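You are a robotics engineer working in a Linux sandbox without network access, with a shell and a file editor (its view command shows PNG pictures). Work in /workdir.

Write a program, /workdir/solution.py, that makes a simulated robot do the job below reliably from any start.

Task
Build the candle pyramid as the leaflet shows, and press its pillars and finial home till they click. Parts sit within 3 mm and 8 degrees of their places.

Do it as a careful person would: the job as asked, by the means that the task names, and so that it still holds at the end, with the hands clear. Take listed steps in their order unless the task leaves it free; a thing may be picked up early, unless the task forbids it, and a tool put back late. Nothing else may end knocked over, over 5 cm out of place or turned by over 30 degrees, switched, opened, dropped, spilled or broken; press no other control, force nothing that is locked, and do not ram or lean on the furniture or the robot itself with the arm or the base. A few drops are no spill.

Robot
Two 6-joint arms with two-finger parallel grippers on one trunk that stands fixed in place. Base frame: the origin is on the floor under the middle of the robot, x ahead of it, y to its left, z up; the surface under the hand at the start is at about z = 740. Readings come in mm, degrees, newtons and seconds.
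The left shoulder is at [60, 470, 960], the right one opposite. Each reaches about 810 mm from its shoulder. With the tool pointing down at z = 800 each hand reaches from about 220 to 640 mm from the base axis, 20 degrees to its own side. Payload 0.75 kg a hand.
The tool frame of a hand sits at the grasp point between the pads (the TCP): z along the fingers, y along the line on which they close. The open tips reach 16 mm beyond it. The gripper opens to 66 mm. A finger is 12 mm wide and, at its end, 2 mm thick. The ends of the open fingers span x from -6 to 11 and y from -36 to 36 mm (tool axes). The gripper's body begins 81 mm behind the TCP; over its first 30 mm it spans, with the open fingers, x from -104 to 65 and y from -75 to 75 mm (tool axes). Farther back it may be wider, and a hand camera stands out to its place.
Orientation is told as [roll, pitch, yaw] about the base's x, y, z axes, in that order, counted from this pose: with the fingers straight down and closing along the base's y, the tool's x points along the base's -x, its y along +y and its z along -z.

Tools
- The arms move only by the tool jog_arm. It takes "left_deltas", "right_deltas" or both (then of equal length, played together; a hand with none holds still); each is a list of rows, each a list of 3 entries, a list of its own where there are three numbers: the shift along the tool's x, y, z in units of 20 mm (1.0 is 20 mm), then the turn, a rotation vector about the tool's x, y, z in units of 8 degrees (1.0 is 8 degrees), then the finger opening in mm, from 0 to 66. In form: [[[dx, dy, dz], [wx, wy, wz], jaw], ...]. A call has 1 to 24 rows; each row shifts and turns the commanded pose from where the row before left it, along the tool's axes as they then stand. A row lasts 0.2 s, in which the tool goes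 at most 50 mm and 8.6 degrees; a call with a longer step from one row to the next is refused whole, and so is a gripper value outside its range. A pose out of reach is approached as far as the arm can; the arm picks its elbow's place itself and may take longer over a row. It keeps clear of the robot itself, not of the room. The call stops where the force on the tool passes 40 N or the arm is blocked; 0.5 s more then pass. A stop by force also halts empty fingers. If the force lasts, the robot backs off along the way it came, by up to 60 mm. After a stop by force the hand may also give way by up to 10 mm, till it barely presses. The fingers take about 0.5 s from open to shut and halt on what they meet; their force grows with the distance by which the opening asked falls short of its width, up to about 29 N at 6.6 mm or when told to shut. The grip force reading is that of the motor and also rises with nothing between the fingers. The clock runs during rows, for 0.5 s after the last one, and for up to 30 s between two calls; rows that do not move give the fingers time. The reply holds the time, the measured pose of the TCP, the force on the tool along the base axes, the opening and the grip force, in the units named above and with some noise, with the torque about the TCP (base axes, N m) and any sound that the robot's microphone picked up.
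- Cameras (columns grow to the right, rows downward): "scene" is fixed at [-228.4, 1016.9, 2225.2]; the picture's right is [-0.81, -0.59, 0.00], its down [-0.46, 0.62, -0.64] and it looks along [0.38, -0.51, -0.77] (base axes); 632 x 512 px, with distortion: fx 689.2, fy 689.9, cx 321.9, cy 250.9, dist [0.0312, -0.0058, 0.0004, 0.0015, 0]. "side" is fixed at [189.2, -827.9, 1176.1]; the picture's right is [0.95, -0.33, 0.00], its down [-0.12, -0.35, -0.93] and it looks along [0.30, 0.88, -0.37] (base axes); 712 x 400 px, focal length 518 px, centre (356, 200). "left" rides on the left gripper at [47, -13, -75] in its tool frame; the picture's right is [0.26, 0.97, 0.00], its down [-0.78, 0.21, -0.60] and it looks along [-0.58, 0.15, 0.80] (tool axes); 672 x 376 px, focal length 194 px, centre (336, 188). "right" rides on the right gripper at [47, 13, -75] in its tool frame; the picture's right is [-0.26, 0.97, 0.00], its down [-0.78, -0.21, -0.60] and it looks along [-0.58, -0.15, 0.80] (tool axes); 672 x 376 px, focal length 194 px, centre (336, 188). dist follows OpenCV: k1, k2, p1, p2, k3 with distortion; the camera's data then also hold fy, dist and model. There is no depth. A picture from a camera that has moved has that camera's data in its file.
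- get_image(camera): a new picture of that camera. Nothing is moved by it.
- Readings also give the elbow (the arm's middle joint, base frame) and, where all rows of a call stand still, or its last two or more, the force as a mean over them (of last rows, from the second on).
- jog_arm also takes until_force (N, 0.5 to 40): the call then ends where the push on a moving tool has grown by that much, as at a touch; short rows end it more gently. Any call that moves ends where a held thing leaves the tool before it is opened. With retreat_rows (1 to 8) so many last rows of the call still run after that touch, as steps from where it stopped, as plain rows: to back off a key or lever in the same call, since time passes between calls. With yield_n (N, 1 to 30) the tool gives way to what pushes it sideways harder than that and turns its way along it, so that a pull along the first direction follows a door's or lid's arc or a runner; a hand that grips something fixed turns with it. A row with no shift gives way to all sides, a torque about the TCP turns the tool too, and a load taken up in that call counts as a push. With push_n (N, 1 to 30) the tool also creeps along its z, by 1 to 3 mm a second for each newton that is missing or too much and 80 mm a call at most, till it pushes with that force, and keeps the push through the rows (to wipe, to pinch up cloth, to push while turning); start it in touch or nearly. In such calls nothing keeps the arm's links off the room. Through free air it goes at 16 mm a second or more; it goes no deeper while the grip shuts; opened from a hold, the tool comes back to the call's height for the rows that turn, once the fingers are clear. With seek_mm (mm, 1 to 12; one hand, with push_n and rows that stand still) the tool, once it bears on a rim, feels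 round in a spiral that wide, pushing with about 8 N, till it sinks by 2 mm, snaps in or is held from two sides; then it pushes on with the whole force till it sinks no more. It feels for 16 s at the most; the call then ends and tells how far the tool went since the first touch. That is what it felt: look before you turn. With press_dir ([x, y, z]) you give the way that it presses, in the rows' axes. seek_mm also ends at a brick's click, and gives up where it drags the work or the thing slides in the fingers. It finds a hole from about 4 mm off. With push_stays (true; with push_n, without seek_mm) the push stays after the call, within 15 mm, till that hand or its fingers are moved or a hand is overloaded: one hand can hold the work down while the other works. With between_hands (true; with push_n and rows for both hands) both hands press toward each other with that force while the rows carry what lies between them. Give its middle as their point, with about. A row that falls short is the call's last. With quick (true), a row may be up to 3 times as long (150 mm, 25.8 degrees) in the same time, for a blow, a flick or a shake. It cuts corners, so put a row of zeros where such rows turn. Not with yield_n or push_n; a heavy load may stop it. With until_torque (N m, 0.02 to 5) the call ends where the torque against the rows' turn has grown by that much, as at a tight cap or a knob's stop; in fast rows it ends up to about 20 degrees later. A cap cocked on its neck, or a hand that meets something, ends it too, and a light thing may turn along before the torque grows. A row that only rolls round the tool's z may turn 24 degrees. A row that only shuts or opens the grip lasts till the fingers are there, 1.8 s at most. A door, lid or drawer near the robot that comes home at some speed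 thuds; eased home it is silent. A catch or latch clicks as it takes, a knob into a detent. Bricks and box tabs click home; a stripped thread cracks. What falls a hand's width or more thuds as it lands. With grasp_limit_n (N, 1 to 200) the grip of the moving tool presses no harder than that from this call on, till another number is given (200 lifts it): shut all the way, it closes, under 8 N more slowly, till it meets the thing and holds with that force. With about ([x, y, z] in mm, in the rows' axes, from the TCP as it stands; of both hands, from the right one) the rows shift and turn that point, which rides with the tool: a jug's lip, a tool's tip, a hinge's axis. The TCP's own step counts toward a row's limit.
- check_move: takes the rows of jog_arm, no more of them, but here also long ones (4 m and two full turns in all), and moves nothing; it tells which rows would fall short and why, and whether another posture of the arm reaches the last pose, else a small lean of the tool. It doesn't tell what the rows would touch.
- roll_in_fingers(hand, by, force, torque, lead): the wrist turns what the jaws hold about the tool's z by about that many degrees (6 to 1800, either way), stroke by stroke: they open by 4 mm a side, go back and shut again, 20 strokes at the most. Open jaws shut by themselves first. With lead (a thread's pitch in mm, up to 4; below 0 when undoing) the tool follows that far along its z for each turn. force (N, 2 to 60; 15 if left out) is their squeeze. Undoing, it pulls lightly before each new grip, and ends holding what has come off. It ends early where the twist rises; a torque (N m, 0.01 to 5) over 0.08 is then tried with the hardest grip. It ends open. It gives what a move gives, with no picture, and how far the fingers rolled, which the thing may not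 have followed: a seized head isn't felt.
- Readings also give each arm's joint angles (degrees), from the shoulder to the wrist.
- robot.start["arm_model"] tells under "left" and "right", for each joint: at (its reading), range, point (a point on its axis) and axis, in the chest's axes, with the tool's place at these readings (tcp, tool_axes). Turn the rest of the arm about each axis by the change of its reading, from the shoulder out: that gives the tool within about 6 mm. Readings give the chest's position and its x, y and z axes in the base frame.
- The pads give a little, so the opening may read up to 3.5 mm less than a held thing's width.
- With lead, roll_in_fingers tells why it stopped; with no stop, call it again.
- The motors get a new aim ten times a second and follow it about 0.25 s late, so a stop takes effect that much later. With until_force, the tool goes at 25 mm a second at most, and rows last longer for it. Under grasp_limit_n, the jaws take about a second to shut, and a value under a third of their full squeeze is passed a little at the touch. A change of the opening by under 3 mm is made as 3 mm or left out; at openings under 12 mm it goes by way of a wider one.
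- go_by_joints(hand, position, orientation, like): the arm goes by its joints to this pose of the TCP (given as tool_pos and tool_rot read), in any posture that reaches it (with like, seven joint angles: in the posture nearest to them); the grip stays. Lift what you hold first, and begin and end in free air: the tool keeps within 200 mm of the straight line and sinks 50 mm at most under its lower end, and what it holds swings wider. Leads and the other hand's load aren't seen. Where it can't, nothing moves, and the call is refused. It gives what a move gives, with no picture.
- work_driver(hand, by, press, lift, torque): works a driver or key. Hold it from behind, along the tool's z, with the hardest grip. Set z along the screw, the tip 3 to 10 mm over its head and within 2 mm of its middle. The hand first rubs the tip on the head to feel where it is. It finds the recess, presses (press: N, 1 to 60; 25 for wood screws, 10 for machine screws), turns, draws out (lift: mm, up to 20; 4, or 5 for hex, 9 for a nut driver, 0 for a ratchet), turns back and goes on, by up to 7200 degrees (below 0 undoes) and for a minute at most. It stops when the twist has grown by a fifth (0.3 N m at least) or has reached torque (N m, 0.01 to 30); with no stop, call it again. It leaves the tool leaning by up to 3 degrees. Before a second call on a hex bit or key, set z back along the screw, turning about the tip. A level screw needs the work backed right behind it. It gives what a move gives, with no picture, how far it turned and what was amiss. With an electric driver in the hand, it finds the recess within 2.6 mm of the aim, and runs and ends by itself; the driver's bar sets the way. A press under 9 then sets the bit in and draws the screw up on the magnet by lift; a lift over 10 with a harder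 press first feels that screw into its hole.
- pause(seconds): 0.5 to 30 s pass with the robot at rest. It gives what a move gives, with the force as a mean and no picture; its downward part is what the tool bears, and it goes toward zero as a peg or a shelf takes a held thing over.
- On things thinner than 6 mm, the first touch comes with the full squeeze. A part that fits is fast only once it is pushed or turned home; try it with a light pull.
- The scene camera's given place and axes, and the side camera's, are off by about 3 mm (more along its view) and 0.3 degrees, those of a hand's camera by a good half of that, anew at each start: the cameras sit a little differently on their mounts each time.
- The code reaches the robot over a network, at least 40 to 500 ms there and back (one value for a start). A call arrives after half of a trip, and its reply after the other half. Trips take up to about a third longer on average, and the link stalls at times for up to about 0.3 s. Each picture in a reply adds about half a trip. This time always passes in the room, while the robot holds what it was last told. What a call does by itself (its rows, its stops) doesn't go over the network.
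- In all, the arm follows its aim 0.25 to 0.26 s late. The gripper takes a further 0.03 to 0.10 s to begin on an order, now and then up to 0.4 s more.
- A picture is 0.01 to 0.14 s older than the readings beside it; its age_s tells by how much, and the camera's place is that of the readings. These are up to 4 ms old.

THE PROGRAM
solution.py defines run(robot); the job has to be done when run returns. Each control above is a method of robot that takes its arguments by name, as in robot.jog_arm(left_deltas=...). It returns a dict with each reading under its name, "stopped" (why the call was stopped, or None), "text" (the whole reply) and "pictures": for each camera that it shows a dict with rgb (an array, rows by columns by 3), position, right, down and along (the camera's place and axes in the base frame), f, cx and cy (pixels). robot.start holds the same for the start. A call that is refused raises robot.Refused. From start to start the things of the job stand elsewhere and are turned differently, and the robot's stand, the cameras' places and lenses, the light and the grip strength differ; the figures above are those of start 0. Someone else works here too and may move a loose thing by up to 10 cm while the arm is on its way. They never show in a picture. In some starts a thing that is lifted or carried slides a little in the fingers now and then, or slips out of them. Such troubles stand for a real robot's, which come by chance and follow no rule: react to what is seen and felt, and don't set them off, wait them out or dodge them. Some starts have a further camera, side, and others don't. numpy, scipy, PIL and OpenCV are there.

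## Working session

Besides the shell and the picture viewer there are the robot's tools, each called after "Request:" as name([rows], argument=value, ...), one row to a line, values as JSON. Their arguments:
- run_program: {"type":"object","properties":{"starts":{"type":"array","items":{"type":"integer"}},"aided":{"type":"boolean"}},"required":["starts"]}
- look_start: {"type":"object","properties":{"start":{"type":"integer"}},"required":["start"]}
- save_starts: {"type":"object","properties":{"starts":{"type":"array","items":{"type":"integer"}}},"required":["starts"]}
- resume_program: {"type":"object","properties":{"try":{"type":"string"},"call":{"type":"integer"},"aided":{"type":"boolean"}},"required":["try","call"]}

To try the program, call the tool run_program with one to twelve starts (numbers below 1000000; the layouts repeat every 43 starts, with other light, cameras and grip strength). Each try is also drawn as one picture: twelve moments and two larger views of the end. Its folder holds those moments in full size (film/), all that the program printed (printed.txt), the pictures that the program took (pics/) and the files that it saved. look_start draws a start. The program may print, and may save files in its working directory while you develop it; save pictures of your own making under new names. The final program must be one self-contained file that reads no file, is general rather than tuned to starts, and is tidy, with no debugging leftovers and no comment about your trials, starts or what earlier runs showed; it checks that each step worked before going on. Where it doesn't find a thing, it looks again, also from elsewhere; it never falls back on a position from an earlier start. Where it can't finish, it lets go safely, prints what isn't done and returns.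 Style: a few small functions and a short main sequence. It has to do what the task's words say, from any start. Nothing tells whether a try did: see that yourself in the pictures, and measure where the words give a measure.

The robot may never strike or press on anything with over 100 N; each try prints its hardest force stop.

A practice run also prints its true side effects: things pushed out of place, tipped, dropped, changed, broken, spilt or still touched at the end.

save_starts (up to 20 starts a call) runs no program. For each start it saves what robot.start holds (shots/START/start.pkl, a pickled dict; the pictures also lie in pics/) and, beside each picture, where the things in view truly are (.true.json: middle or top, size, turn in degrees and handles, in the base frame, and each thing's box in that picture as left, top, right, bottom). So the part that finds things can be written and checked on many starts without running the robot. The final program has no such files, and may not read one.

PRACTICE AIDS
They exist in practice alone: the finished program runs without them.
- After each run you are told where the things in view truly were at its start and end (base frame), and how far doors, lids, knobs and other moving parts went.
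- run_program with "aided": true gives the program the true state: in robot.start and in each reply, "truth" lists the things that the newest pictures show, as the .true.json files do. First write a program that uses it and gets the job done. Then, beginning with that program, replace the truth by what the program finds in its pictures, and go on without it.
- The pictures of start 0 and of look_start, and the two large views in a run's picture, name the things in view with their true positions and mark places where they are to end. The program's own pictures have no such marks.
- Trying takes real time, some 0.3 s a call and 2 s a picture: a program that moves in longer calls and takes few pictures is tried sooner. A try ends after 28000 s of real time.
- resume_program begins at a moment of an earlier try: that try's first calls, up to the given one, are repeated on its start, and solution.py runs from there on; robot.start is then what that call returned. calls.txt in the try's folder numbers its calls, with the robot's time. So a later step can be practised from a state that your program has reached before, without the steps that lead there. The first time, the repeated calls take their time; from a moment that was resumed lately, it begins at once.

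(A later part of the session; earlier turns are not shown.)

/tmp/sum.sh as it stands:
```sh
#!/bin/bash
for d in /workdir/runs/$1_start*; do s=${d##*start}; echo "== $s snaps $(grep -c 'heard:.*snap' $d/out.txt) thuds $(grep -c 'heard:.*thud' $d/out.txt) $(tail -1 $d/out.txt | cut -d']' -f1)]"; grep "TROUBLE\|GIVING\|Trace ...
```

Request:
run_program(starts=[454,455,456,457,458,459,460,461,462,463,464,465])

```text
start 454: the program ran to its end; ended at 884 s after 633 calls; force stops 0; side effects: none; picture: runs/025_start454/film.png
truly, at the start (base frame, mm): pyramid base middle [527.0, 21.0, 755.0], turned -95.0 degrees; turntable middle [364.0, -192.0, 769.0], turned -135.0 degrees; wooden fir middle [549.0, -234.0, 776.0], turned 180.0 degrees; toadstool middle [408.0, -429.0, 762.0], turned -8.0 degrees; snowman middle [399.0, -309.0, 774.0], turned 32.0 degrees; pyramid candle middle [495.0, -190.0, 782.0], turned -90.0 degrees; pyramid candle middle [495.0, -252.0, 782.0], turned -90.0 degrees; pyramid candle middle [495.0, -314.0, 782.0], turned -90.0 degrees; pyramid candle middle [495.0, -376.0, 782.0], turned -90.0 degrees; brass spindle middle [577.0, -380.0, 817.0], turned -90.0 degrees; yoke middle [523.0, 273.0, 761.0], turned 0.0 degrees; rotor hub middle [329.0, 222.0, 762.0], turned 85.0 degrees; vane middle [343.0, 378.0, 766.0], turned -90.0 degrees; vane middle [391.0, 378.0, 766.0], turned -90.0 degrees; vane middle [439.0, 378.0, 766.0], turned -90.0 degrees; vane middle [487.0, 378.0, 766.0], turned -90.0 degrees
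truly, at the end (base frame, mm): pyramid base middle [359.0, 29.0, 755.0], turned -35.0 degrees; turntable middle [359.0, 29.0, 777.0], turned -174.0 degrees; wooden fir middle [349.0, -1.0, 806.0], turned -120.0 degrees; toadstool middle [389.0, 34.0, 800.0], turned -45.0 degrees; snowman middle [339.0, 52.0, 804.0], turned 6.0 degrees; pyramid candle middle [352.0, 106.0, 790.0], turned -107.0 degrees; pyramid candle middle [434.0, 50.0, 790.0], turned -112.0 degrees; pyramid candle middle [284.0, 8.0, 790.0], turned -78.0 degrees; pyramid candle middle [366.0, -49.0, 790.0], turned -84.0 degrees; brass spindle middle [359.0, 28.0, 846.0], turned -65.0 degrees; yoke middle [359.0, 28.0, 875.0], turned -35.0 degrees; rotor hub middle [359.0, 27.0, 914.0], turned 147.0 degrees; vane middle [306.0, 0.0, 923.0], turned -153.0 degrees; vane middle [413.0, 55.0, 923.0], turned 27.0 degrees; vane middle [356.0, -33.0, 923.0], turned -93.0 degrees; vane middle [363.0, 87.0, 923.0], turned 87.0 degrees
Setback with the base: out of reach.
The pyramid is built.
ok 883.7

start 455: the program ran to its end; ended at 1227 s after 647 calls; force stops 0; side effects: none; picture: runs/025_start455/film.png
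truly, at the start (base frame, mm): pyramid base middle [557.0, 40.0, 755.0], turned 100.0 degrees; turntable middle [406.0, -159.0, 769.0], turned 60.0 degrees; wooden fir middle [370.0, -373.0, 768.0], turned -162.0 degrees; toadstool middle [443.0, -272.0, 770.0], turned -96.0 degrees; snowman middle [420.0, -345.0, 774.0], turned -167.0 degrees; pyramid candle middle [545.0, -140.0, 782.0], turned -90.0 degrees; pyramid candle middle [545.0, -202.0, 782.0], turned -90.0 degrees; pyramid candle middle [545.0, -264.0, 782.0], turned -90.0 degrees; pyramid candle middle [545.0, -326.0, 782.0], turned -90.0 degrees; brass spindle middle [627.0, -330.0, 817.0], turned -90.0 degrees; yoke middle [578.0, 322.0, 761.0], turned 1.0 degrees; rotor hub middle [433.0, 220.0, 760.0], turned 119.0 degrees; vane middle [397.0, 425.0, 766.0], turned -89.0 degrees; vane middle [445.0, 426.0, 766.0], turned -89.0 degrees; vane middle [493.0, 426.0, 766.0], turned -89.0 degrees; vane middle [541.0, 427.0, 766.0], turned -89.0 degrees
truly, at the end (base frame, mm): pyramid base middle [410.0, 42.0, 755.0], turned 132.0 degrees; turntable middle [410.0, 42.0, 777.0], turned 134.0 degrees; wooden fir middle [415.0, 73.0, 807.0], turned 168.0 degrees; toadstool middle [381.0, 32.0, 800.0], turned 1.0 degrees; snowman middle [433.0, 22.0, 804.0], turned -48.0 degrees; pyramid candle middle [332.0, 40.0, 790.0], turned -8.0 degrees; pyramid candle middle [488.0, 45.0, 790.0], turned -35.0 degrees; pyramid candle middle [398.0, -35.0, 790.0], turned -32.0 degrees; pyramid candle middle [422.0, 119.0, 790.0], turned -87.0 degrees; brass spindle middle [410.0, 42.0, 846.0], turned -43.0 degrees; yoke middle [410.0, 42.0, 875.0], turned -49.0 degrees; rotor hub middle [409.0, 41.0, 914.0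], turned 163.0 degrees; vane middle [395.0, 100.0, 923.0], turned 103.0 degrees; vane middle [351.0, 59.0, 923.0], turned 163.0 degrees; vane middle [467.0, 23.0, 923.0], turned -17.0 degrees; vane middle [365.0, 0.0, 922.0], turned -137.0 degrees
Setback with the base: out of reach.
The pyramid is built.
ok 1227.1

start 456: the program ran to its end; ended at 1083 s after 716 calls; force stops 0; side effects: none; picture: runs/025_start456/film.png
truly, at the start (base frame, mm): pyramid base middle [512.0, 8.0, 755.0], turned -94.0 degrees; turntable middle [326.0, -160.0, 769.0], turned 123.0 degrees; wooden fir middle [431.0, -253.0, 776.0], turned -76.0 degrees; toadstool middle [381.0, -410.0, 770.0], turned 113.0 degrees; snowman middle [359.0, -363.0, 774.0], turned 67.0 degrees; pyramid candle middle [494.0, -191.0, 782.0], turned -91.0 degrees; pyramid candle middle [493.0, -253.0, 782.0], turned -91.0 degrees; pyramid candle middle [492.0, -315.0, 782.0], turned -91.0 degrees; pyramid candle middle [491.0, -377.0, 782.0], turned -91.0 degrees; brass spindle middle [574.0, -382.0, 817.0], turned -91.0 degrees; yoke middle [533.0, 231.0, 761.0], turned -5.0 degrees; rotor hub middle [331.0, 237.0, 762.0], turned 105.0 degrees; vane middle [328.0, 390.0, 755.0], turned -37.0 degrees; vane middle [411.0, 348.0, 766.0], turned -95.0 degrees; vane middle [458.0, 343.0, 766.0], turned -95.0 degrees; vane middle [506.0, 339.0, 766.0], turned -95.0 degrees
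truly, at the end (base frame, mm): pyramid base middle [364.0, 42.0, 755.0], turned -72.0 degrees; turntable middle [364.0, 41.0, 777.0], turned 66.0 degrees; wooden fir middle [338.0, 27.0, 788.0], turned 158.0 degrees; toadstool middle [354.0, 12.0, 800.0], turned -126.0 degrees; snowman middle [394.0, 47.0, 804.0], turned -179.0 degrees; pyramid candle middle [436.0, 12.0, 790.0], turned -24.0 degrees; pyramid candle middle [291.0, 71.0, 790.0], turned -85.0 degrees; pyramid candle middle [321.0, -24.0, 790.0], turned -36.0 degrees; pyramid candle middle [405.0, 107.0, 790.0], turned 12.0 degrees; brass spindle middle [364.0, 41.0, 846.0], turned -52.0 degrees; yoke middle [364.0, 41.0, 875.0], turned -72.0 degrees; rotor hub middle [364.0, 40.0, 914.0], turned 160.0 degrees; vane middle [374.0, -19.0, 922.0], turned -80.0 degrees; vane middle [317.0, 2.0, 923.0], turned -140.0 degrees; vane middle [354.0, 99.0, 924.0], turned 100.0 degrees; vane middle [420.0, 19.0, 923.0], turned -20.0 degrees
Setback with the click of finial 1: stopped in row 4 (left hand): the held thing left the tool; the commanded pose is now the measured one.
The pyramid is built.
ok 1082.9

start 457: the program ran to its end; ended at 901 s after 660 calls; force stops 0; side effects: none; picture: runs/025_start457/film.png
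truly, at the start (base frame, mm): pyramid base middle [540.0, -32.0, 755.0], turned -2.0 degrees; turntable middle [358.0, -282.0, 761.0], turned -58.0 degrees; wooden fir middle [382.0, -391.0, 776.0], turned -74.0 degrees; toadstool middle [597.0, -465.0, 770.0], turned -8.0 degrees; snowman middle [511.0, -355.0, 774.0], turned 168.0 degrees; pyramid candle middle [559.0, -245.0, 782.0], turned -89.0 degrees; pyramid candle middle [560.0, -307.0, 782.0], turned -89.0 degrees; pyramid candle middle [561.0, -369.0, 782.0], turned -89.0 degrees; pyramid candle middle [562.0, -431.0, 782.0], turned -89.0 degrees; brass spindle middle [644.0, -434.0, 817.0], turned -89.0 degrees; yoke middle [583.0, 214.0, 761.0], turned -5.0 degrees; rotor hub middle [406.0, 183.0, 762.0], turned -122.0 degrees; vane middle [413.0, 335.0, 766.0], turned -95.0 degrees; vane middle [461.0, 330.0, 766.0], turned -95.0 degrees; vane middle [509.0, 326.0, 766.0], turned -95.0 degrees; vane middle [557.0, 322.0, 766.0], turned -95.0 degrees
truly, at the end (base frame, mm): pyramid base middle [405.0, 2.0, 755.0], turned -30.0 degrees; turntable middle [405.0, 2.0, 777.0], turned -86.0 degrees; wooden fir middle [381.0, -18.0, 807.0], turned -104.0 degrees; toadstool middle [433.0, -9.0, 800.0], turned 4.0 degrees; snowman middle [400.0, 32.0, 804.0], turned 151.0 degrees; pyramid candle middle [478.0, 29.0, 790.0], turned -110.0 degrees; pyramid candle middle [391.0, 79.0, 790.0], turned -64.0 degrees; pyramid candle middle [332.0, -25.0, 790.0], turned -45.0 degrees; pyramid candle middle [418.0, -75.0, 790.0], turned -63.0 degrees; brass spindle middle [405.0, 2.0, 846.0], turned -20.0 degrees; yoke middle [405.0, 2.0, 875.0], turned -30.0 degrees; rotor hub middle [406.0, 2.0, 914.0],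 turned -38.0 degrees; vane middle [351.0, -21.0, 924.0], turned -158.0 degrees; vane middle [462.0, 25.0, 922.0], turned 22.0 degrees; vane middle [398.0, -58.0, 923.0], turned -98.0 degrees; vane middle [415.0, 62.0, 923.0], turned 82.0 degrees
Setback with the base: it didn't stay where it was put.
Setback with the click of pillar 2: it didn't click.
The pyramid is built.
ok 900.9

start 458: the program ran to its end; ended at 1123 s after 741 calls; force stops 1, the hardest at 41 N; side effects: none; picture: runs/025_start458/film.png
truly, at the start (base frame, mm): pyramid base middle [565.0, 56.0, 755.0], turned -104.0 degrees; turntable middle [354.0, -162.0, 761.0], turned -156.0 degrees; wooden fir middle [622.0, -97.0, 768.0], turned -8.0 degrees; toadstool middle [595.0, -264.0, 770.0], turned 87.0 degrees; snowman middle [515.0, -273.0, 774.0], turned 79.0 degrees; pyramid candle middle [547.0, -158.0, 782.0], turned -89.0 degrees; pyramid candle middle [549.0, -220.0, 782.0], turned -89.0 degrees; pyramid candle middle [550.0, -282.0, 782.0], turned -89.0 degrees; pyramid candle middle [552.0, -344.0, 782.0], turned -89.0 degrees; brass spindle middle [634.0, -346.0, 817.0], turned -89.0 degrees; yoke middle [570.0, 315.0, 761.0], turned 0.0 degrees; rotor hub middle [387.0, 303.0, 762.0], turned -42.0 degrees; vane middle [390.0, 420.0, 766.0], turned -90.0 degrees; vane middle [438.0, 420.0, 766.0], turned -90.0 degrees; vane middle [486.0, 420.0, 766.0], turned -90.0 degrees; vane middle [534.0, 420.0, 766.0], turned -90.0 degrees
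truly, at the end (base frame, mm): pyramid base middle [405.0, 41.0, 755.0], turned -59.0 degrees; turntable middle [405.0, 41.0, 777.0], turned 171.0 degrees; wooden fir middle [435.0, 39.0, 806.0], turned 17.0 degrees; toadstool middle [391.0, 69.0, 801.0], turned 151.0 degrees; snowman middle [387.0, 16.0, 804.0], turned 166.0 degrees; pyramid candle middle [328.0, 54.0, 790.0], turned -35.0 degrees; pyramid candle middle [379.0, -32.0, 790.0], turned -83.0 degrees; pyramid candle middle [482.0, 29.0, 790.0], turned -8.0 degrees; pyramid candle middle [431.0, 115.0, 790.0], turned 8.0 degrees; brass spindle middle [405.0, 41.0, 846.0], turned -58.0 degrees; yoke middle [405.0, 41.0, 875.0], turned -59.0 degrees; rotor hub middle [405.0, 40.0, 914.0], turned -44.0 degrees; vane middle [347.0, 23.0, 923.0], turned -164.0 degrees; vane middle [463.0, 57.0, 923.0], turned 16.0 degrees; vane middle [361.0, 81.0, 924.0], turned 136.0 degrees; vane middle [449.0, -2.0, 922.0], turned -43.0 degrees
Setback with vane 6: stopped in row 6 (right hand): the force on the tool passed its limit at 41 N (the readings are from after the stop) (hand on the other arm); the commanded pose is now the measured one.
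The pyramid is built.
ok 1122.7

start 459: the program ran to its end; ended at 1013 s after 731 calls; force stops 0; side effects: none; picture: runs/025_start459/film.png
truly, at the start (base frame, mm): pyramid base middle [549.0, 117.0, 755.0], turned -87.0 degrees; turntable middle [356.0, -166.0, 761.0], turned 48.0 degrees; wooden fir middle [391.0, -302.0, 776.0], turned 16.0 degrees; toadstool middle [598.0, -221.0, 770.0], turned -7.0 degrees; snowman middle [476.0, -273.0, 774.0], turned -110.0 degrees; pyramid candle middle [560.0, -93.0, 782.0], turned -89.0 degrees; pyramid candle middle [561.0, -155.0, 782.0], turned -89.0 degrees; pyramid candle middle [562.0, -217.0, 782.0], turned -89.0 degrees; pyramid candle middle [563.0, -279.0, 782.0], turned -89.0 degrees; brass spindle middle [645.0, -282.0, 817.0], turned -89.0 degrees; yoke middle [571.0, 359.0, 761.0], turned -3.0 degrees; rotor hub middle [374.0, 364.0, 762.0], turned -71.0 degrees; vane middle [376.0, 528.0, 751.0], turned -122.0 degrees; vane middle [444.0, 470.0, 766.0], turned -93.0 degrees; vane middle [492.0, 468.0, 766.0], turned -93.0 degrees; vane middle [540.0, 465.0, 766.0], turned -93.0 degrees
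truly, at the end (base frame, mm): pyramid base middle [406.0, 50.0, 755.0], turned -39.0 degrees; turntable middle [406.0, 50.0, 777.0], turned 6.0 degrees; wooden fir middle [376.0, 44.0, 807.0], turned -3.0 degrees; toadstool middle [426.0, 26.0, 800.0], turned 54.0 degrees; snowman middle [416.0, 79.0, 804.0], turned -116.0 degrees; pyramid candle middle [329.0, 35.0, 790.0], turned -55.0 degrees; pyramid candle middle [406.0, -28.0, 790.0], turned -68.0 degrees; pyramid candle middle [483.0, 64.0, 790.0], turned -94.0 degrees; pyramid candle middle [405.0, 128.0, 790.0], turned -140.0 degrees; brass spindle middle [406.0, 49.0, 846.0], turned -44.0 degrees; yoke middle [406.0, 49.0, 875.0], turned -39.0 degrees; rotor hub middle [407.0, 49.0, 914.0], turned -138.0 degrees; vane middle [350.0, 68.0, 924.0], turned 162.0 degrees; vane middle [452.0, 90.0, 923.0], turned 42.0 degrees; vane middle [394.0, 108.0, 923.0], turned 102.0 degrees; vane middle [464.0, 31.0, 923.0], turned -18.0 degrees
Setback with hub 1: it isn't where it was.
Setback with the click of finial 1: stopped in row 4 (left hand): the held thing left the tool; the commanded pose is now the measured one.
The pyramid is built.
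ok 1013.3

start 460: the program ran to its end; ended at 874 s after 601 calls; force stops 0; side effects: none; picture: runs/025_start460/film.png
truly, at the start (base frame, mm): pyramid base middle [572.0, 56.0, 755.0], turned -173.0 degrees; turntable middle [384.0, -129.0, 769.0], turned 17.0 degrees; wooden fir middle [355.0, -234.0, 768.0], turned 98.0 degrees; toadstool middle [519.0, -284.0, 770.0], turned 176.0 degrees; snowman middle [462.0, -285.0, 774.0], turned 3.0 degrees; pyramid candle middle [558.0, -137.0, 782.0], turned -88.0 degrees; pyramid candle middle [560.0, -199.0, 782.0], turned -88.0 degrees; pyramid candle middle [562.0, -261.0, 782.0], turned -88.0 degrees; pyramid candle middle [563.0, -323.0, 782.0], turned -88.0 degrees; brass spindle middle [646.0, -325.0, 817.0], turned -88.0 degrees; yoke middle [575.0, 330.0, 761.0], turned 2.0 degrees; rotor hub middle [374.0, 257.0, 762.0], turned 31.0 degrees; vane middle [392.0, 430.0, 766.0], turned -88.0 degrees; vane middle [440.0, 432.0, 766.0], turned -88.0 degrees; vane middle [488.0, 433.0, 766.0], turned -88.0 degrees; vane middle [536.0, 434.0, 766.0], turned -88.0 degrees
truly, at the end (base frame, mm): pyramid base middle [409.0, 73.0, 755.0], turned 154.0 degrees; turntable middle [409.0, 73.0, 777.0], turned -8.0 degrees; wooden fir middle [378.0, 74.0, 807.0], turned 55.0 degrees; toadstool middle [423.0, 45.0, 800.0], turned -110.0 degrees; snowman middle [426.0, 98.0, 804.0], turned 104.0 degrees; pyramid candle middle [427.0, -3.0, 790.0], turned -95.0 degrees; pyramid candle middle [338.0, 40.0, 790.0], turned -48.0 degrees; pyramid candle middle [391.0, 149.0, 790.0], turned -92.0 degrees; pyramid candle middle [481.0, 105.0, 790.0], turned -126.0 degrees; brass spindle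 middle [409.0, 72.0, 846.0], turned -47.0 degrees; yoke middle [410.0, 72.0, 875.0], turned -26.0 degrees; rotor hub middle [410.0, 71.0, 914.0], turned -58.0 degrees; vane middle [382.0, 18.0, 923.0], turned -118.0 degrees; vane middle [470.0, 73.0, 923.0], turned 2.0 degrees; vane middle [350.0, 68.0, 923.0], turned -178.0 degrees; vane middle [438.0, 124.0, 923.0], turned 62.0 degrees
The pyramid is built.
ok 874.0

start 461: the program ran to its end; ended at 831 s after 573 calls; force stops 0; side effects: none; picture: runs/025_start461/film.png
truly, at the start (base frame, mm): pyramid base middle [534.0, 82.0, 755.0], turned 177.0 degrees; turntable middle [420.0, -119.0, 769.0], turned 148.0 degrees; wooden fir middle [353.0, -324.0, 768.0], turned 139.0 degrees; toadstool middle [477.0, -333.0, 770.0], turned -60.0 degrees; snowman middle [521.0, -245.0, 774.0], turned 14.0 degrees; pyramid candle middle [560.0, -138.0, 782.0], turned -91.0 degrees; pyramid candle middle [559.0, -200.0, 782.0], turned -91.0 degrees; pyramid candle middle [559.0, -262.0, 782.0], turned -91.0 degrees; pyramid candle middle [558.0, -324.0, 782.0], turned -91.0 degrees; brass spindle middle [640.0, -329.0, 817.0], turned -91.0 degrees; yoke middle [578.0, 336.0, 761.0], turned 10.0 degrees; rotor hub middle [389.0, 282.0, 762.0], turned -94.0 degrees; vane middle [383.0, 408.0, 766.0], turned -80.0 degrees; vane middle [430.0, 416.0, 766.0], turned -80.0 degrees; vane middle [477.0, 425.0, 766.0], turned -80.0 degrees; vane middle [524.0, 433.0, 766.0], turned -80.0 degrees
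truly, at the end (base frame, mm): pyramid base middle [406.0, 78.0, 755.0], turned 140.0 degrees; turntable middle [407.0, 78.0, 777.0], turned 108.0 degrees; wooden fir middle [376.0, 81.0, 807.0], turned 95.0 degrees; toadstool middle [419.0, 49.0, 800.0], turned -75.0 degrees; snowman middle [425.0, 102.0, 804.0], turned 96.0 degrees; pyramid candle middle [329.0, 64.0, 790.0], turned -75.0 degrees; pyramid candle middle [406.0, 0.0, 790.0], turned -75.0 degrees; pyramid candle middle [483.0, 92.0, 790.0], turned -102.0 degrees; pyramid candle middle [406.0, 156.0, 790.0], turned -136.0 degrees; brass spindle middle [407.0, 78.0, 846.0], turned -58.0 degrees; yoke middle [407.0, 78.0, 875.0], turned -40.0 degrees; rotor hub middle [408.0, 77.0, 914.0], turned -19.0 degrees; vane middle [453.0, 117.0, 923.0], turned 41.0 degrees; vane middle [396.0, 136.0, 923.0], turned 101.0 degrees; vane middle [351.0, 97.0, 924.0], turned 161.0 degrees; vane middle [419.0, 18.0, 923.0], turned -79.0 degrees
The pyramid is built.
ok 830.9

start 462: the program ran to its end; ended at 932 s after 672 calls; force stops 0; side effects: none; picture: runs/025_start462/film.png
truly, at the start (base frame, mm): pyramid base middle [568.0, -25.0, 755.0], turned -95.0 degrees; turntable middle [392.0, -255.0, 769.0], turned -159.0 degrees; wooden fir middle [357.0, -365.0, 768.0], turned 142.0 degrees; toadstool middle [491.0, -450.0, 770.0], turned -104.0 degrees; snowman middle [589.0, -438.0, 774.0], turned 29.0 degrees; pyramid candle middle [555.0, -236.0, 782.0], turned -91.0 degrees; pyramid candle middle [554.0, -298.0, 782.0], turned -91.0 degrees; pyramid candle middle [552.0, -360.0, 782.0], turned -91.0 degrees; pyramid candle middle [551.0, -422.0, 782.0], turned -91.0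 degrees; brass spindle middle [633.0, -427.0, 817.0], turned -91.0 degrees; yoke middle [572.0, 224.0, 761.0], turned 8.0 degrees; rotor hub middle [378.0, 133.0, 762.0], turned -106.0 degrees; vane middle [347.0, 352.0, 749.0], turned -117.0 degrees; vane middle [427.0, 309.0, 766.0], turned -82.0 degrees; vane middle [474.0, 316.0, 766.0], turned -82.0 degrees; vane middle [522.0, 323.0, 766.0], turned -82.0 degrees
truly, at the end (base frame, mm): pyramid base middle [408.0, -25.0, 755.0], turned -59.0 degrees; turntable middle [408.0, -25.0, 777.0], turned -77.0 degrees; wooden fir middle [387.0, -48.0, 806.0], turned -120.0 degrees; toadstool middle [438.0, -32.0, 800.0], turned 0.0 degrees; snowman middle [398.0, 4.0, 804.0], turned 121.0 degrees; pyramid candle middle [433.0, 48.0, 790.0], turned -27.0 degrees; pyramid candle middle [485.0, -37.0, 790.0], turned -41.0 degrees; pyramid candle middle [330.0, -13.0, 790.0], turned -19.0 degrees; pyramid candle middle [381.0, -99.0, 790.0], turned -55.0 degrees; brass spindle middle [408.0, -25.0, 846.0], turned -18.0 degrees; yoke middle [408.0, -25.0, 875.0], turned -59.0 degrees; rotor hub middle [408.0, -26.0, 914.0], turned 23.0 degrees; vane middle [463.0, -3.0, 923.0], turned 23.0 degrees; vane middle [401.0, -86.0, 923.0], turned -97.0 degrees; vane middle [352.0, -49.0, 923.0], turned -157.0 degrees; vane middle [360.0, 10.0, 923.0], turned 143.0 degrees
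The pyramid is built.
ok 932.3

start 463: the program ran to its end; ended at 1147 s after 767 calls; force stops 0; side effects: none; picture: runs/025_start463/film.png
truly, at the start (base frame, mm): pyramid base middle [575.0, 10.0, 755.0], turned -94.0 degrees; turntable middle [397.0, -210.0, 769.0], turned 113.0 degrees; wooden fir middle [388.0, -413.0, 776.0], turned -110.0 degrees; toadstool middle [474.0, -387.0, 770.0], turned -172.0 degrees; snowman middle [424.0, -337.0, 774.0], turned 84.0 degrees; pyramid candle middle [516.0, -201.0, 782.0], turned -84.0 degrees; pyramid candle middle [523.0, -263.0, 782.0], turned -84.0 degrees; pyramid candle middle [530.0, -324.0, 782.0], turned -84.0 degrees; pyramid candle middle [537.0, -386.0, 782.0], turned -84.0 degrees; brass spindle middle [619.0, -381.0, 817.0], turned -84.0 degrees; yoke middle [570.0, 243.0, 761.0], turned -1.0 degrees; rotor hub middle [378.0, 234.0, 762.0], turned -166.0 degrees; vane middle [393.0, 352.0, 766.0], turned -91.0 degrees; vane middle [441.0, 351.0, 766.0], turned -91.0 degrees; vane middle [489.0, 350.0, 766.0], turned -91.0 degrees; vane middle [537.0, 349.0, 766.0], turned -91.0 degrees
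truly, at the end (base frame, mm): pyramid base middle [413.0, 23.0, 755.0], turned -71.0 degrees; turntable middle [413.0, 23.0, 777.0], turned 174.0 degrees; wooden fir middle [398.0, 50.0, 806.0], turned 17.0 degrees; toadstool middle [397.0, -3.0, 801.0], turned -77.0 degrees; snowman middle [443.0, 23.0, 804.0], turned 172.0 degrees; pyramid candle middle [486.0, -5.0, 790.0], turned -35.0 degrees; pyramid candle middle [340.0, 51.0, 790.0], turned -16.0 degrees; pyramid candle middle [371.0, -43.0, 790.0], turned -34.0 degrees; pyramid candle middle [454.0, 90.0, 790.0], turned 14.0 degrees; brass spindle middle [413.0, 24.0, 846.0], turned -33.0 degrees; yoke middle [413.0, 24.0, 875.0], turned -71.0 degrees; rotor hub middle [414.0, 24.0, 914.0], turned -116.0 degrees; vane middle [354.0, 20.0, 924.0], turned -176.0 degrees; vane middle [380.0, 74.0, 923.0], turned 124.0 degrees; vane middle [474.0, 29.0, 923.0], turned 4.0 degrees; vane middle [440.0, 78.0, 922.0], turned 64.0 degrees
Setback with vane 6: it didn't stay where it was put.
Setback with finial 1: the fingers are held up.
The pyramid is built.
ok 1147.0

start 464: the program ran to its end; ended at 970 s after 640 calls; force stops 0; side effects: none; picture: runs/025_start464/film.png
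truly, at the start (base frame, mm): pyramid base middle [554.0, -51.0, 755.0], turned -167.0 degrees; turntable middle [393.0, -283.0, 769.0], turned 1.0 degrees; wooden fir middle [380.0, -452.0, 776.0], turned -152.0 degrees; toadstool middle [571.0, -555.0, 750.0], turned -20.0 degrees; snowman middle [583.0, -390.0, 774.0], turned 116.0 degrees; pyramid candle middle [545.0, -240.0, 782.0], turned -90.0 degrees; pyramid candle middle [545.0, -302.0, 782.0], turned -90.0 degrees; pyramid candle middle [545.0, -364.0, 782.0], turned -90.0 degrees; pyramid candle middle [545.0, -426.0, 782.0], turned -90.0 degrees; brass spindle middle [627.0, -430.0, 817.0], turned -90.0 degrees; yoke middle [570.0, 215.0, 761.0], turned 0.0 degrees; rotor hub middle [425.0, 225.0, 762.0], turned 101.0 degrees; vane middle [390.0, 320.0, 766.0], turned -90.0 degrees; vane middle [438.0, 320.0, 766.0], turned -90.0 degrees; vane middle [486.0, 320.0, 766.0], turned -90.0 degrees; vane middle [534.0, 320.0, 766.0], turned -90.0 degrees
truly, at the end (base frame, mm): pyramid base middle [404.0, -13.0, 755.0], turned 144.0 degrees; turntable middle [404.0, -13.0, 777.0], turned -37.0 degrees; wooden fir middle [431.0, 1.0, 806.0], turned -165.0 degrees; toadstool middle [378.0, 4.0, 800.0], turned -151.0 degrees; snowman middle [402.0, -44.0, 804.0], turned -160.0 degrees; pyramid candle middle [398.0, 65.0, 790.0], turned -106.0 degrees; pyramid candle middle [480.0, 7.0, 790.0], turned -93.0 degrees; pyramid candle middle [410.0, -91.0, 790.0], turned -53.0 degrees; pyramid candle middle [328.0, -32.0, 790.0], turned -43.0 degrees; brass spindle middle [404.0, -12.0, 846.0], turned -3.0 degrees; yoke middle [404.0, -12.0, 875.0], turned -36.0 degrees; rotor hub middle [405.0, -12.0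, 914.0], turned -160.0 degrees; vane middle [348.0, -32.0, 924.0], turned -160.0 degrees; vane middle [359.0, 27.0, 923.0], turned 140.0 degrees; vane middle [415.0, 47.0, 923.0], turned 80.0 degrees; vane middle [394.0, -71.0, 924.0], turned -100.0 degrees
Setback with vane 6: it didn't stay where it was put.
The pyramid is built.
ok 969.5

start 465: the program ran to its end; ended at 1078 s after 672 calls; force stops 0; side effects: none; picture: runs/025_start465/film.png
truly, at the start (base frame, mm): pyramid base middle [504.0, 100.0, 755.0], turned -172.0 degrees; turntable middle [336.0, -120.0, 769.0], turned 144.0 degrees; wooden fir middle [327.0, -282.0, 776.0], turned 111.0 degrees; toadstool middle [440.0, -288.0, 770.0], turned 30.0 degrees; snowman middle [408.0, -213.0, 774.0], turned 136.0 degrees; pyramid candle middle [480.0, -99.0, 782.0], turned -88.0 degrees; pyramid candle middle [482.0, -161.0, 782.0], turned -88.0 degrees; pyramid candle middle [483.0, -223.0, 782.0], turned -88.0 degrees; pyramid candle middle [485.0, -285.0, 782.0], turned -88.0 degrees; brass spindle middle [568.0, -287.0, 817.0], turned -88.0 degrees; yoke middle [520.0, 365.0, 761.0], turned 0.0 degrees; rotor hub middle [372.0, 280.0, 762.0], turned 10.0 degrees; vane middle [346.0, 441.0, 751.0], turned -17.0 degrees; vane middle [305.0, 356.0, 752.0], turned -98.0 degrees; vane middle [386.0, 531.0, 759.0], turned -162.0 degrees; vane middle [484.0, 470.0, 766.0], turned -90.0 degrees
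truly, at the end (base frame, mm): pyramid base middle [356.0, 81.0, 755.0], turned 142.0 degrees; turntable middle [356.0, 81.0, 777.0], turned -165.0 degrees; wooden fir middle [350.0, 50.0, 806.0], turned 64.0 degrees; toadstool middle [385.0, 91.0, 800.0], turned 131.0 degrees; snowman middle [332.0, 101.0, 804.0], turned -136.0 degrees; pyramid candle middle [359.0, 3.0, 790.0], turned -70.0 degrees; pyramid candle middle [279.0, 64.0, 790.0], turned -36.0 degrees; pyramid candle middle [432.0, 98.0, 790.0], turned -24.0 degrees; pyramid candle middle [352.0, 159.0, 790.0], turned -120.0 degrees; brass spindle middle [356.0, 80.0, 846.0], turned -53.0 degrees; yoke middle [356.0, 80.0, 875.0], turned -37.0 degrees; rotor hub middle [356.0, 79.0, 914.0], turned -12.0 degrees; vane middle [375.0, 22.0, 922.0], turned -72.0 degrees; vane middle [298.0, 92.0, 923.0], turned 168.0 degrees; vane middle [397.0, 124.0, 923.0], turned 48.0 degrees; vane middle [415.0, 67.0, 923.0], turned -12.0 degrees
Setback with vane 5: the grip missed.
Setback with the click of finial 1: stopped in row 3 (left hand): the held thing left the tool; the commanded pose is now the measured one.
The pyramid is built.
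ok 1078.1
```

```bash
/tmp/sum.sh 025; cd /workdir; tail -qn1 runs/025_start*/printed.txt | head -0; grep -H "Not done\|built" runs/025_start*/printed.txt
```

```text
== 454 snaps 3 thuds 0 [631 879 3989]
27 the base out of reach;
== 455 snaps 3 thuds 0 [645 1221 4916]
27 the base out of reach;
== 456 snaps 3 thuds 0 [714 1078 4556]
583 the click of finial 1 stopped in row 4 (left hand): the held thing left;701 GIVING UP fir 1;
== 457 snaps 3 thuds 0 [658 896 4197]
36 the base it didn't stay where it was put;306 the click of pillar 2 it didn't click;
== 458 snaps 3 thuds 1 [739 1118 4849]
562 >> None heard: thud;566 vane 6 stopped in row 6 (right hand): the force on the tool passed its ;
== 459 snaps 3 thuds 0 [729 1009 4622]
398 hub 1 it isn't where it was;715 the click of finial 1 stopped in row 4 (left hand): the held thing left;
== 460 snaps 3 thuds 0 [599 869 3803]

== 461 snaps 3 thuds 0 [571 826 3715]

== 462 snaps 3 thuds 0 [670 927 4256]

== 463 snaps 3 thuds 0 [765 1142 4865]
647 vane 6 it didn't stay where it was put;697 finial 1 the fingers are held up;
== 464 snaps 3 thuds 0 [638 964 4232]
535 vane 6 it didn't stay where it was put;
== 465 snaps 3 thuds 0 [670 1073 4583]
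506 vane 5 the grip missed;656 the click of finial 1 stopped in row 3 (left hand): the held thing left;
runs/025_start454/printed.txt:The pyramid is built.
runs/025_start455/printed.txt:The pyramid is built.
runs/025_start456/printed.txt:The pyramid is built.
runs/025_start457/printed.txt:The pyramid is built.
runs/025_start458/printed.txt:The pyramid is built.
runs/025_start459/printed.txt:The pyramid is built.
runs/025_start460/printed.txt:The pyramid is built.
runs/025_start461/printed.txt:The pyramid is built.
runs/025_start462/printed.txt:The pyramid is built.
runs/025_start463/printed.txt:The pyramid is built.
runs/025_start464/printed.txt:The pyramid is built.
runs/025_start465/printed.txt:The pyramid is built.
```

```bash
cd /workdir; grep -n "fir\|STEP" runs/025_start456/out.txt | cut -c1-220 | head -120
```

```text
15:[25 28 144] found fir [ 437. -247.  776.] [ 0.   -0.02  1.  ]
20:[25 28 146] STEP the base
30:[36 62 261] STEP turntable 1
74:[74 116 511] STEP fir 1
75:[74 116 512] PLAN fir right 0.64 [-0. -0. 34.] [ 0.05  0.4  -0.91] [ 22.  27. 111.  30.  37. -88.]
76:[77 122 534]   near fir (62, 0.6459316942071555) [  1.18  12.39 -34.42   2.27   0.81   0.51]
77:[79 124 540]   near fir (79, 0.6798674542656445) [ -1.11   6.05 -15.95   0.44   0.54  -0.21]
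92:[96 145 630] SITS fir [-0.14 -0.05 -0.35  1.43]
93:[96 145 630] STEP toadstool 1
113:[118 177 764] STEP snowman 1
131:[137 205 876] STEP candle 1
152:[160 233 982] STEP candle 2
170:[180 258 1083] STEP candle 3
189:[200 284 1206] STEP candle 4
247:[250 364 1615] STEP pillar 1
266:[272 394 1753] STEP the click of pillar 1
277:[286 415 1847] STEP pillar 2
311:[315 451 2005] STEP the click of pillar 2
320:[327 470 2075] STEP yoke 1
341:[350 499 2190] STEP spindle 1
372:[381 539 2358] STEP hub 1
393:[404 570 2472] STEP vane 1
416:[427 601 2574] STEP vane 2
437:[449 631 2704] STEP vane 3
458:[471 665 2879] STEP vane 4
467:[481 683 2949]    doubted ('fir', 19, 0.15)
481:[494 698 3037] STEP vane 5
501:[514 724 3168] STEP vane 6
523:[536 756 3355] STEP finial 1
536:[553 787 3496] STEP finial 1
546:[564 803 3571]    doubted ('fir', 44, 0.08)
549:[566 805 3582]    doubted ('fir', 46, 0.08)
552:[568 808 3596]    doubted ('fir', 50, 0.04)
558:[575 816 3673]    doubted ('fir', 45, 0.06)
561:[575 816 3673] STEP the click of finial 1
563:[577 820 3688]    doubted ('fir', 35, 0.06)
566:[579 823 3698]    doubted ('fir', 38, 0.08)
575:[588 840 3799]    doubted ('fir', 26, 0.02)
578:[595 855 3848]    doubted ('fir', 25, 0.09)
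580:[597 858 3858]    doubted ('fir', 24, 0.2)
582:[597 858 3859] INSPECT [('turntable', array([0.56, 0.6 , 0.68, 0.63, 0.53])), ('hub', array([0.5 , 0.66, 0.59, 0.57, 0.59])), ('vane', array([0.62, 0.66, 0.62, 0.71, 0.65])), ('vane', array([0.74, 0.64, 0.58, 0.76, 0
602:[601 866 3882]    doubted ('fir', 27, 0.08)
603:[601 866 3883] moved? fir 26.0 0.08 -> 0.12  [-1.77 -1.03  0.14  0.44  0.41 -0.02]
604:[603 870 3892]    doubted ('fir', 32, 0.09)
605:[603 870 3893] moved? fir 33.0 0.09 -> 0.1  [-0.45 -0.13 -0.06 -0.37 -1.01  0.01]
606:[603 870 3897] found fir None None
607:[603 870 3897] STEP fir 1
608:[653 957 4228] found fir None None
609:[701 1046 4484] found fir None None
610:[701 1046 4484] GIVING UP fir 1
```

View /workdir/runs/025_start456/film.png

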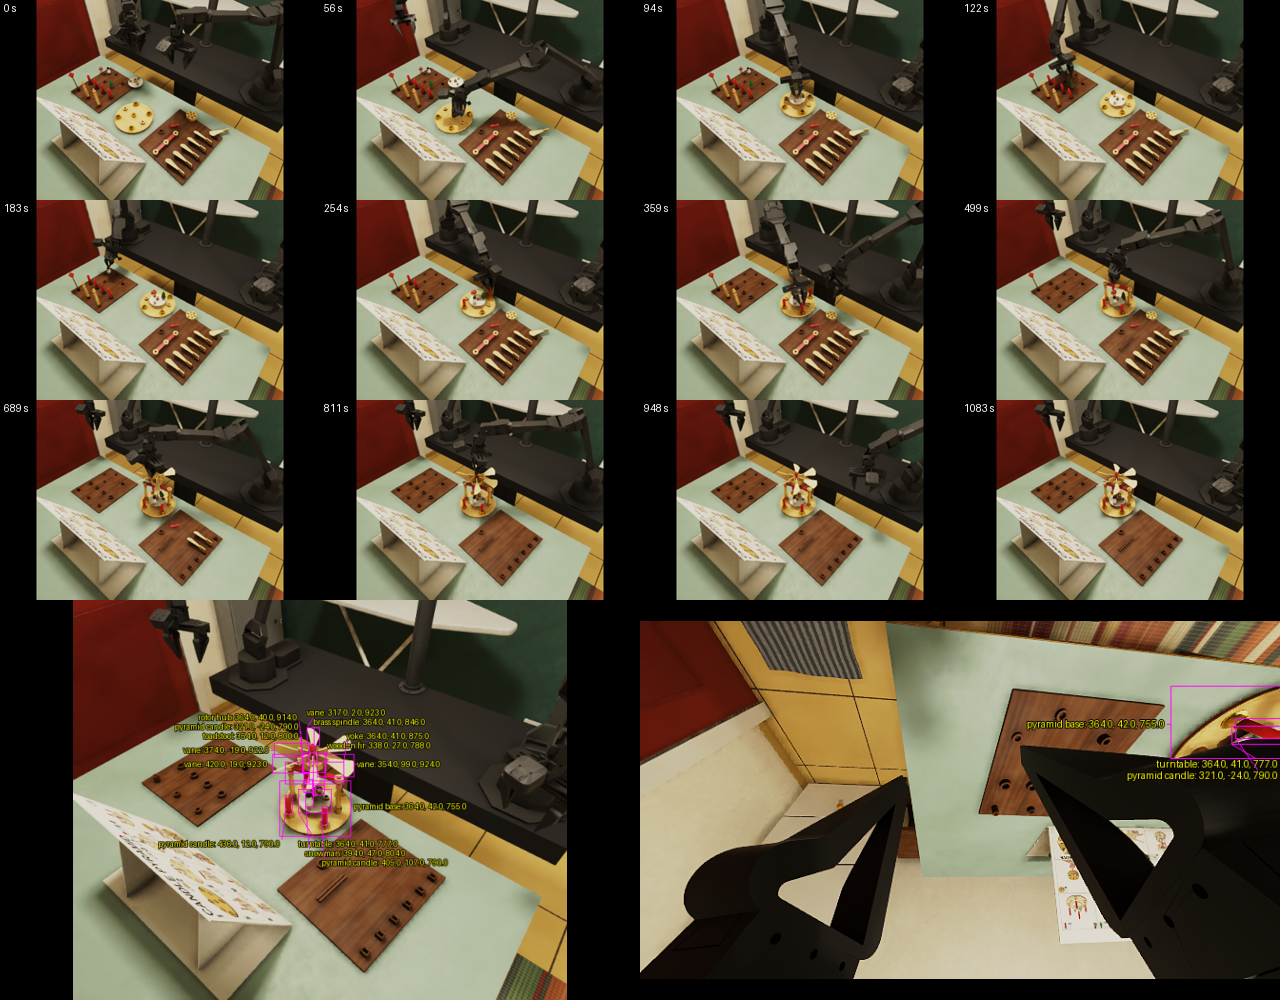

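```bash
cd /workdir; ls; cat /tmp/sh.py; cat /tmp/lf; cat /tmp/lg; wc -l src/*
```

```text
__pycache__
arm.pkl
armfit.py
ba.pkl
ba.py
build.py
coldata.pkl
coldata2.pkl
colours.json
colours_012.json
colours_old.json
dev0.py
dev16.py
dev17.py
dev18.py
dev20.py
devsol.py
fric.py
gain.pkl
kin.py
lib.py
pics
rec.py
runs
shots
solution.py
src
start0
tools.py
traincol.py
v
vt.py
import sys;sys.path.insert(0,'/workdir')
from vt import *
from rec import records
import pickle,time,lib
def each_look(run,want=None):
    pic=None
    for r in records(run):
        if r['name']=='get_image': pic=list(r['reply']['pictures'].values())[0]
        if r['name']=='note' and r['what']=='look' and (want is None or r['n'] in want):
            v=View(pic,r['gain']);v.T=r['T'];v.note=r;v.bodies=[Body(k,T) for k,T,_,_ in r['bodies']];v.sc=[s for _,_,s,_ in r['bodies']];v.n=r['n']
            yield v
        if want and r.get('n',0)>max(want): return
def looks(run,want=None): return {v.n:v for v in each_look(run,want)}
def draw(v,k=2,box=None,gamma=.7,label=''):
    want=[i for i,s in enumerate(v.sc) if s is not None and 'finger' not in v.bodies[i].kind];E=Edges(v,v.bodies,want)
    tr=soft_match(*E.evidence(v),np.zeros(len(E.uv)),.8)[1]
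    im=overlay(v,E,k,box,np.clip(tr*1.5,0,1),gamma);cv2.putText(im,label,(5,20),0,.7,(0,255,255),2);return im
def show(items,k=1.6,box=(40,376,100,572),n=2,name='a'):
    got={run:looks(run,{c for r,c in items if r==run}) for run in {r for r,_ in items}}
    cv2.imwrite(f'/workdir/v/{name}.png',grid([draw(got[run][c],k,box,label=f'{run.split("start")[1]} {c}') for run,c in items if c in got[run]],n))
if __name__=='__main__':
    run=sys.argv[1];show([(f'{run}_start{s}',c) for s,c in eval(sys.argv[2])],*eval(sys.argv[3]) if len(sys.argv)>3 else ())
#!/bin/bash
# lf run start from to include-pattern
W=${W:-170} /tmp/lg $1 $2 $3 $4 zzzz | grep "$5"
#!/bin/bash
# lg run start from to [extra filter]
awk -v a=$3 -v b=$4 '{n=substr($1,2)+0; if(n>=a&&n<=b) print}' /workdir/runs/$1_start$2/out.txt | grep -v "None stops so far: [0-9]*$${5:+\\|$5}" | sed 's/^\[\([0-9]*\) [0-9]* [0-9]*\]/\1/;s/  */ /g;s/\[ /[/g;s/ \]/]/g;s/\(0\.[0-9][0-9]\)[0-9]*/\1/g' | cut -c1-${W:-170}
    65 src/p1_geo.py
   117 src/p2_shapes.py
    58 src/p3_parts.txt
   105 src/p3z_nodes.py
   206 src/p4_view.py
   247 src/p5_arm.py
   300 src/p6_fit.py
   333 src/p7_plan.py
   390 src/p8_shop.py
   799 src/p9_skills.py
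  2620 total
```

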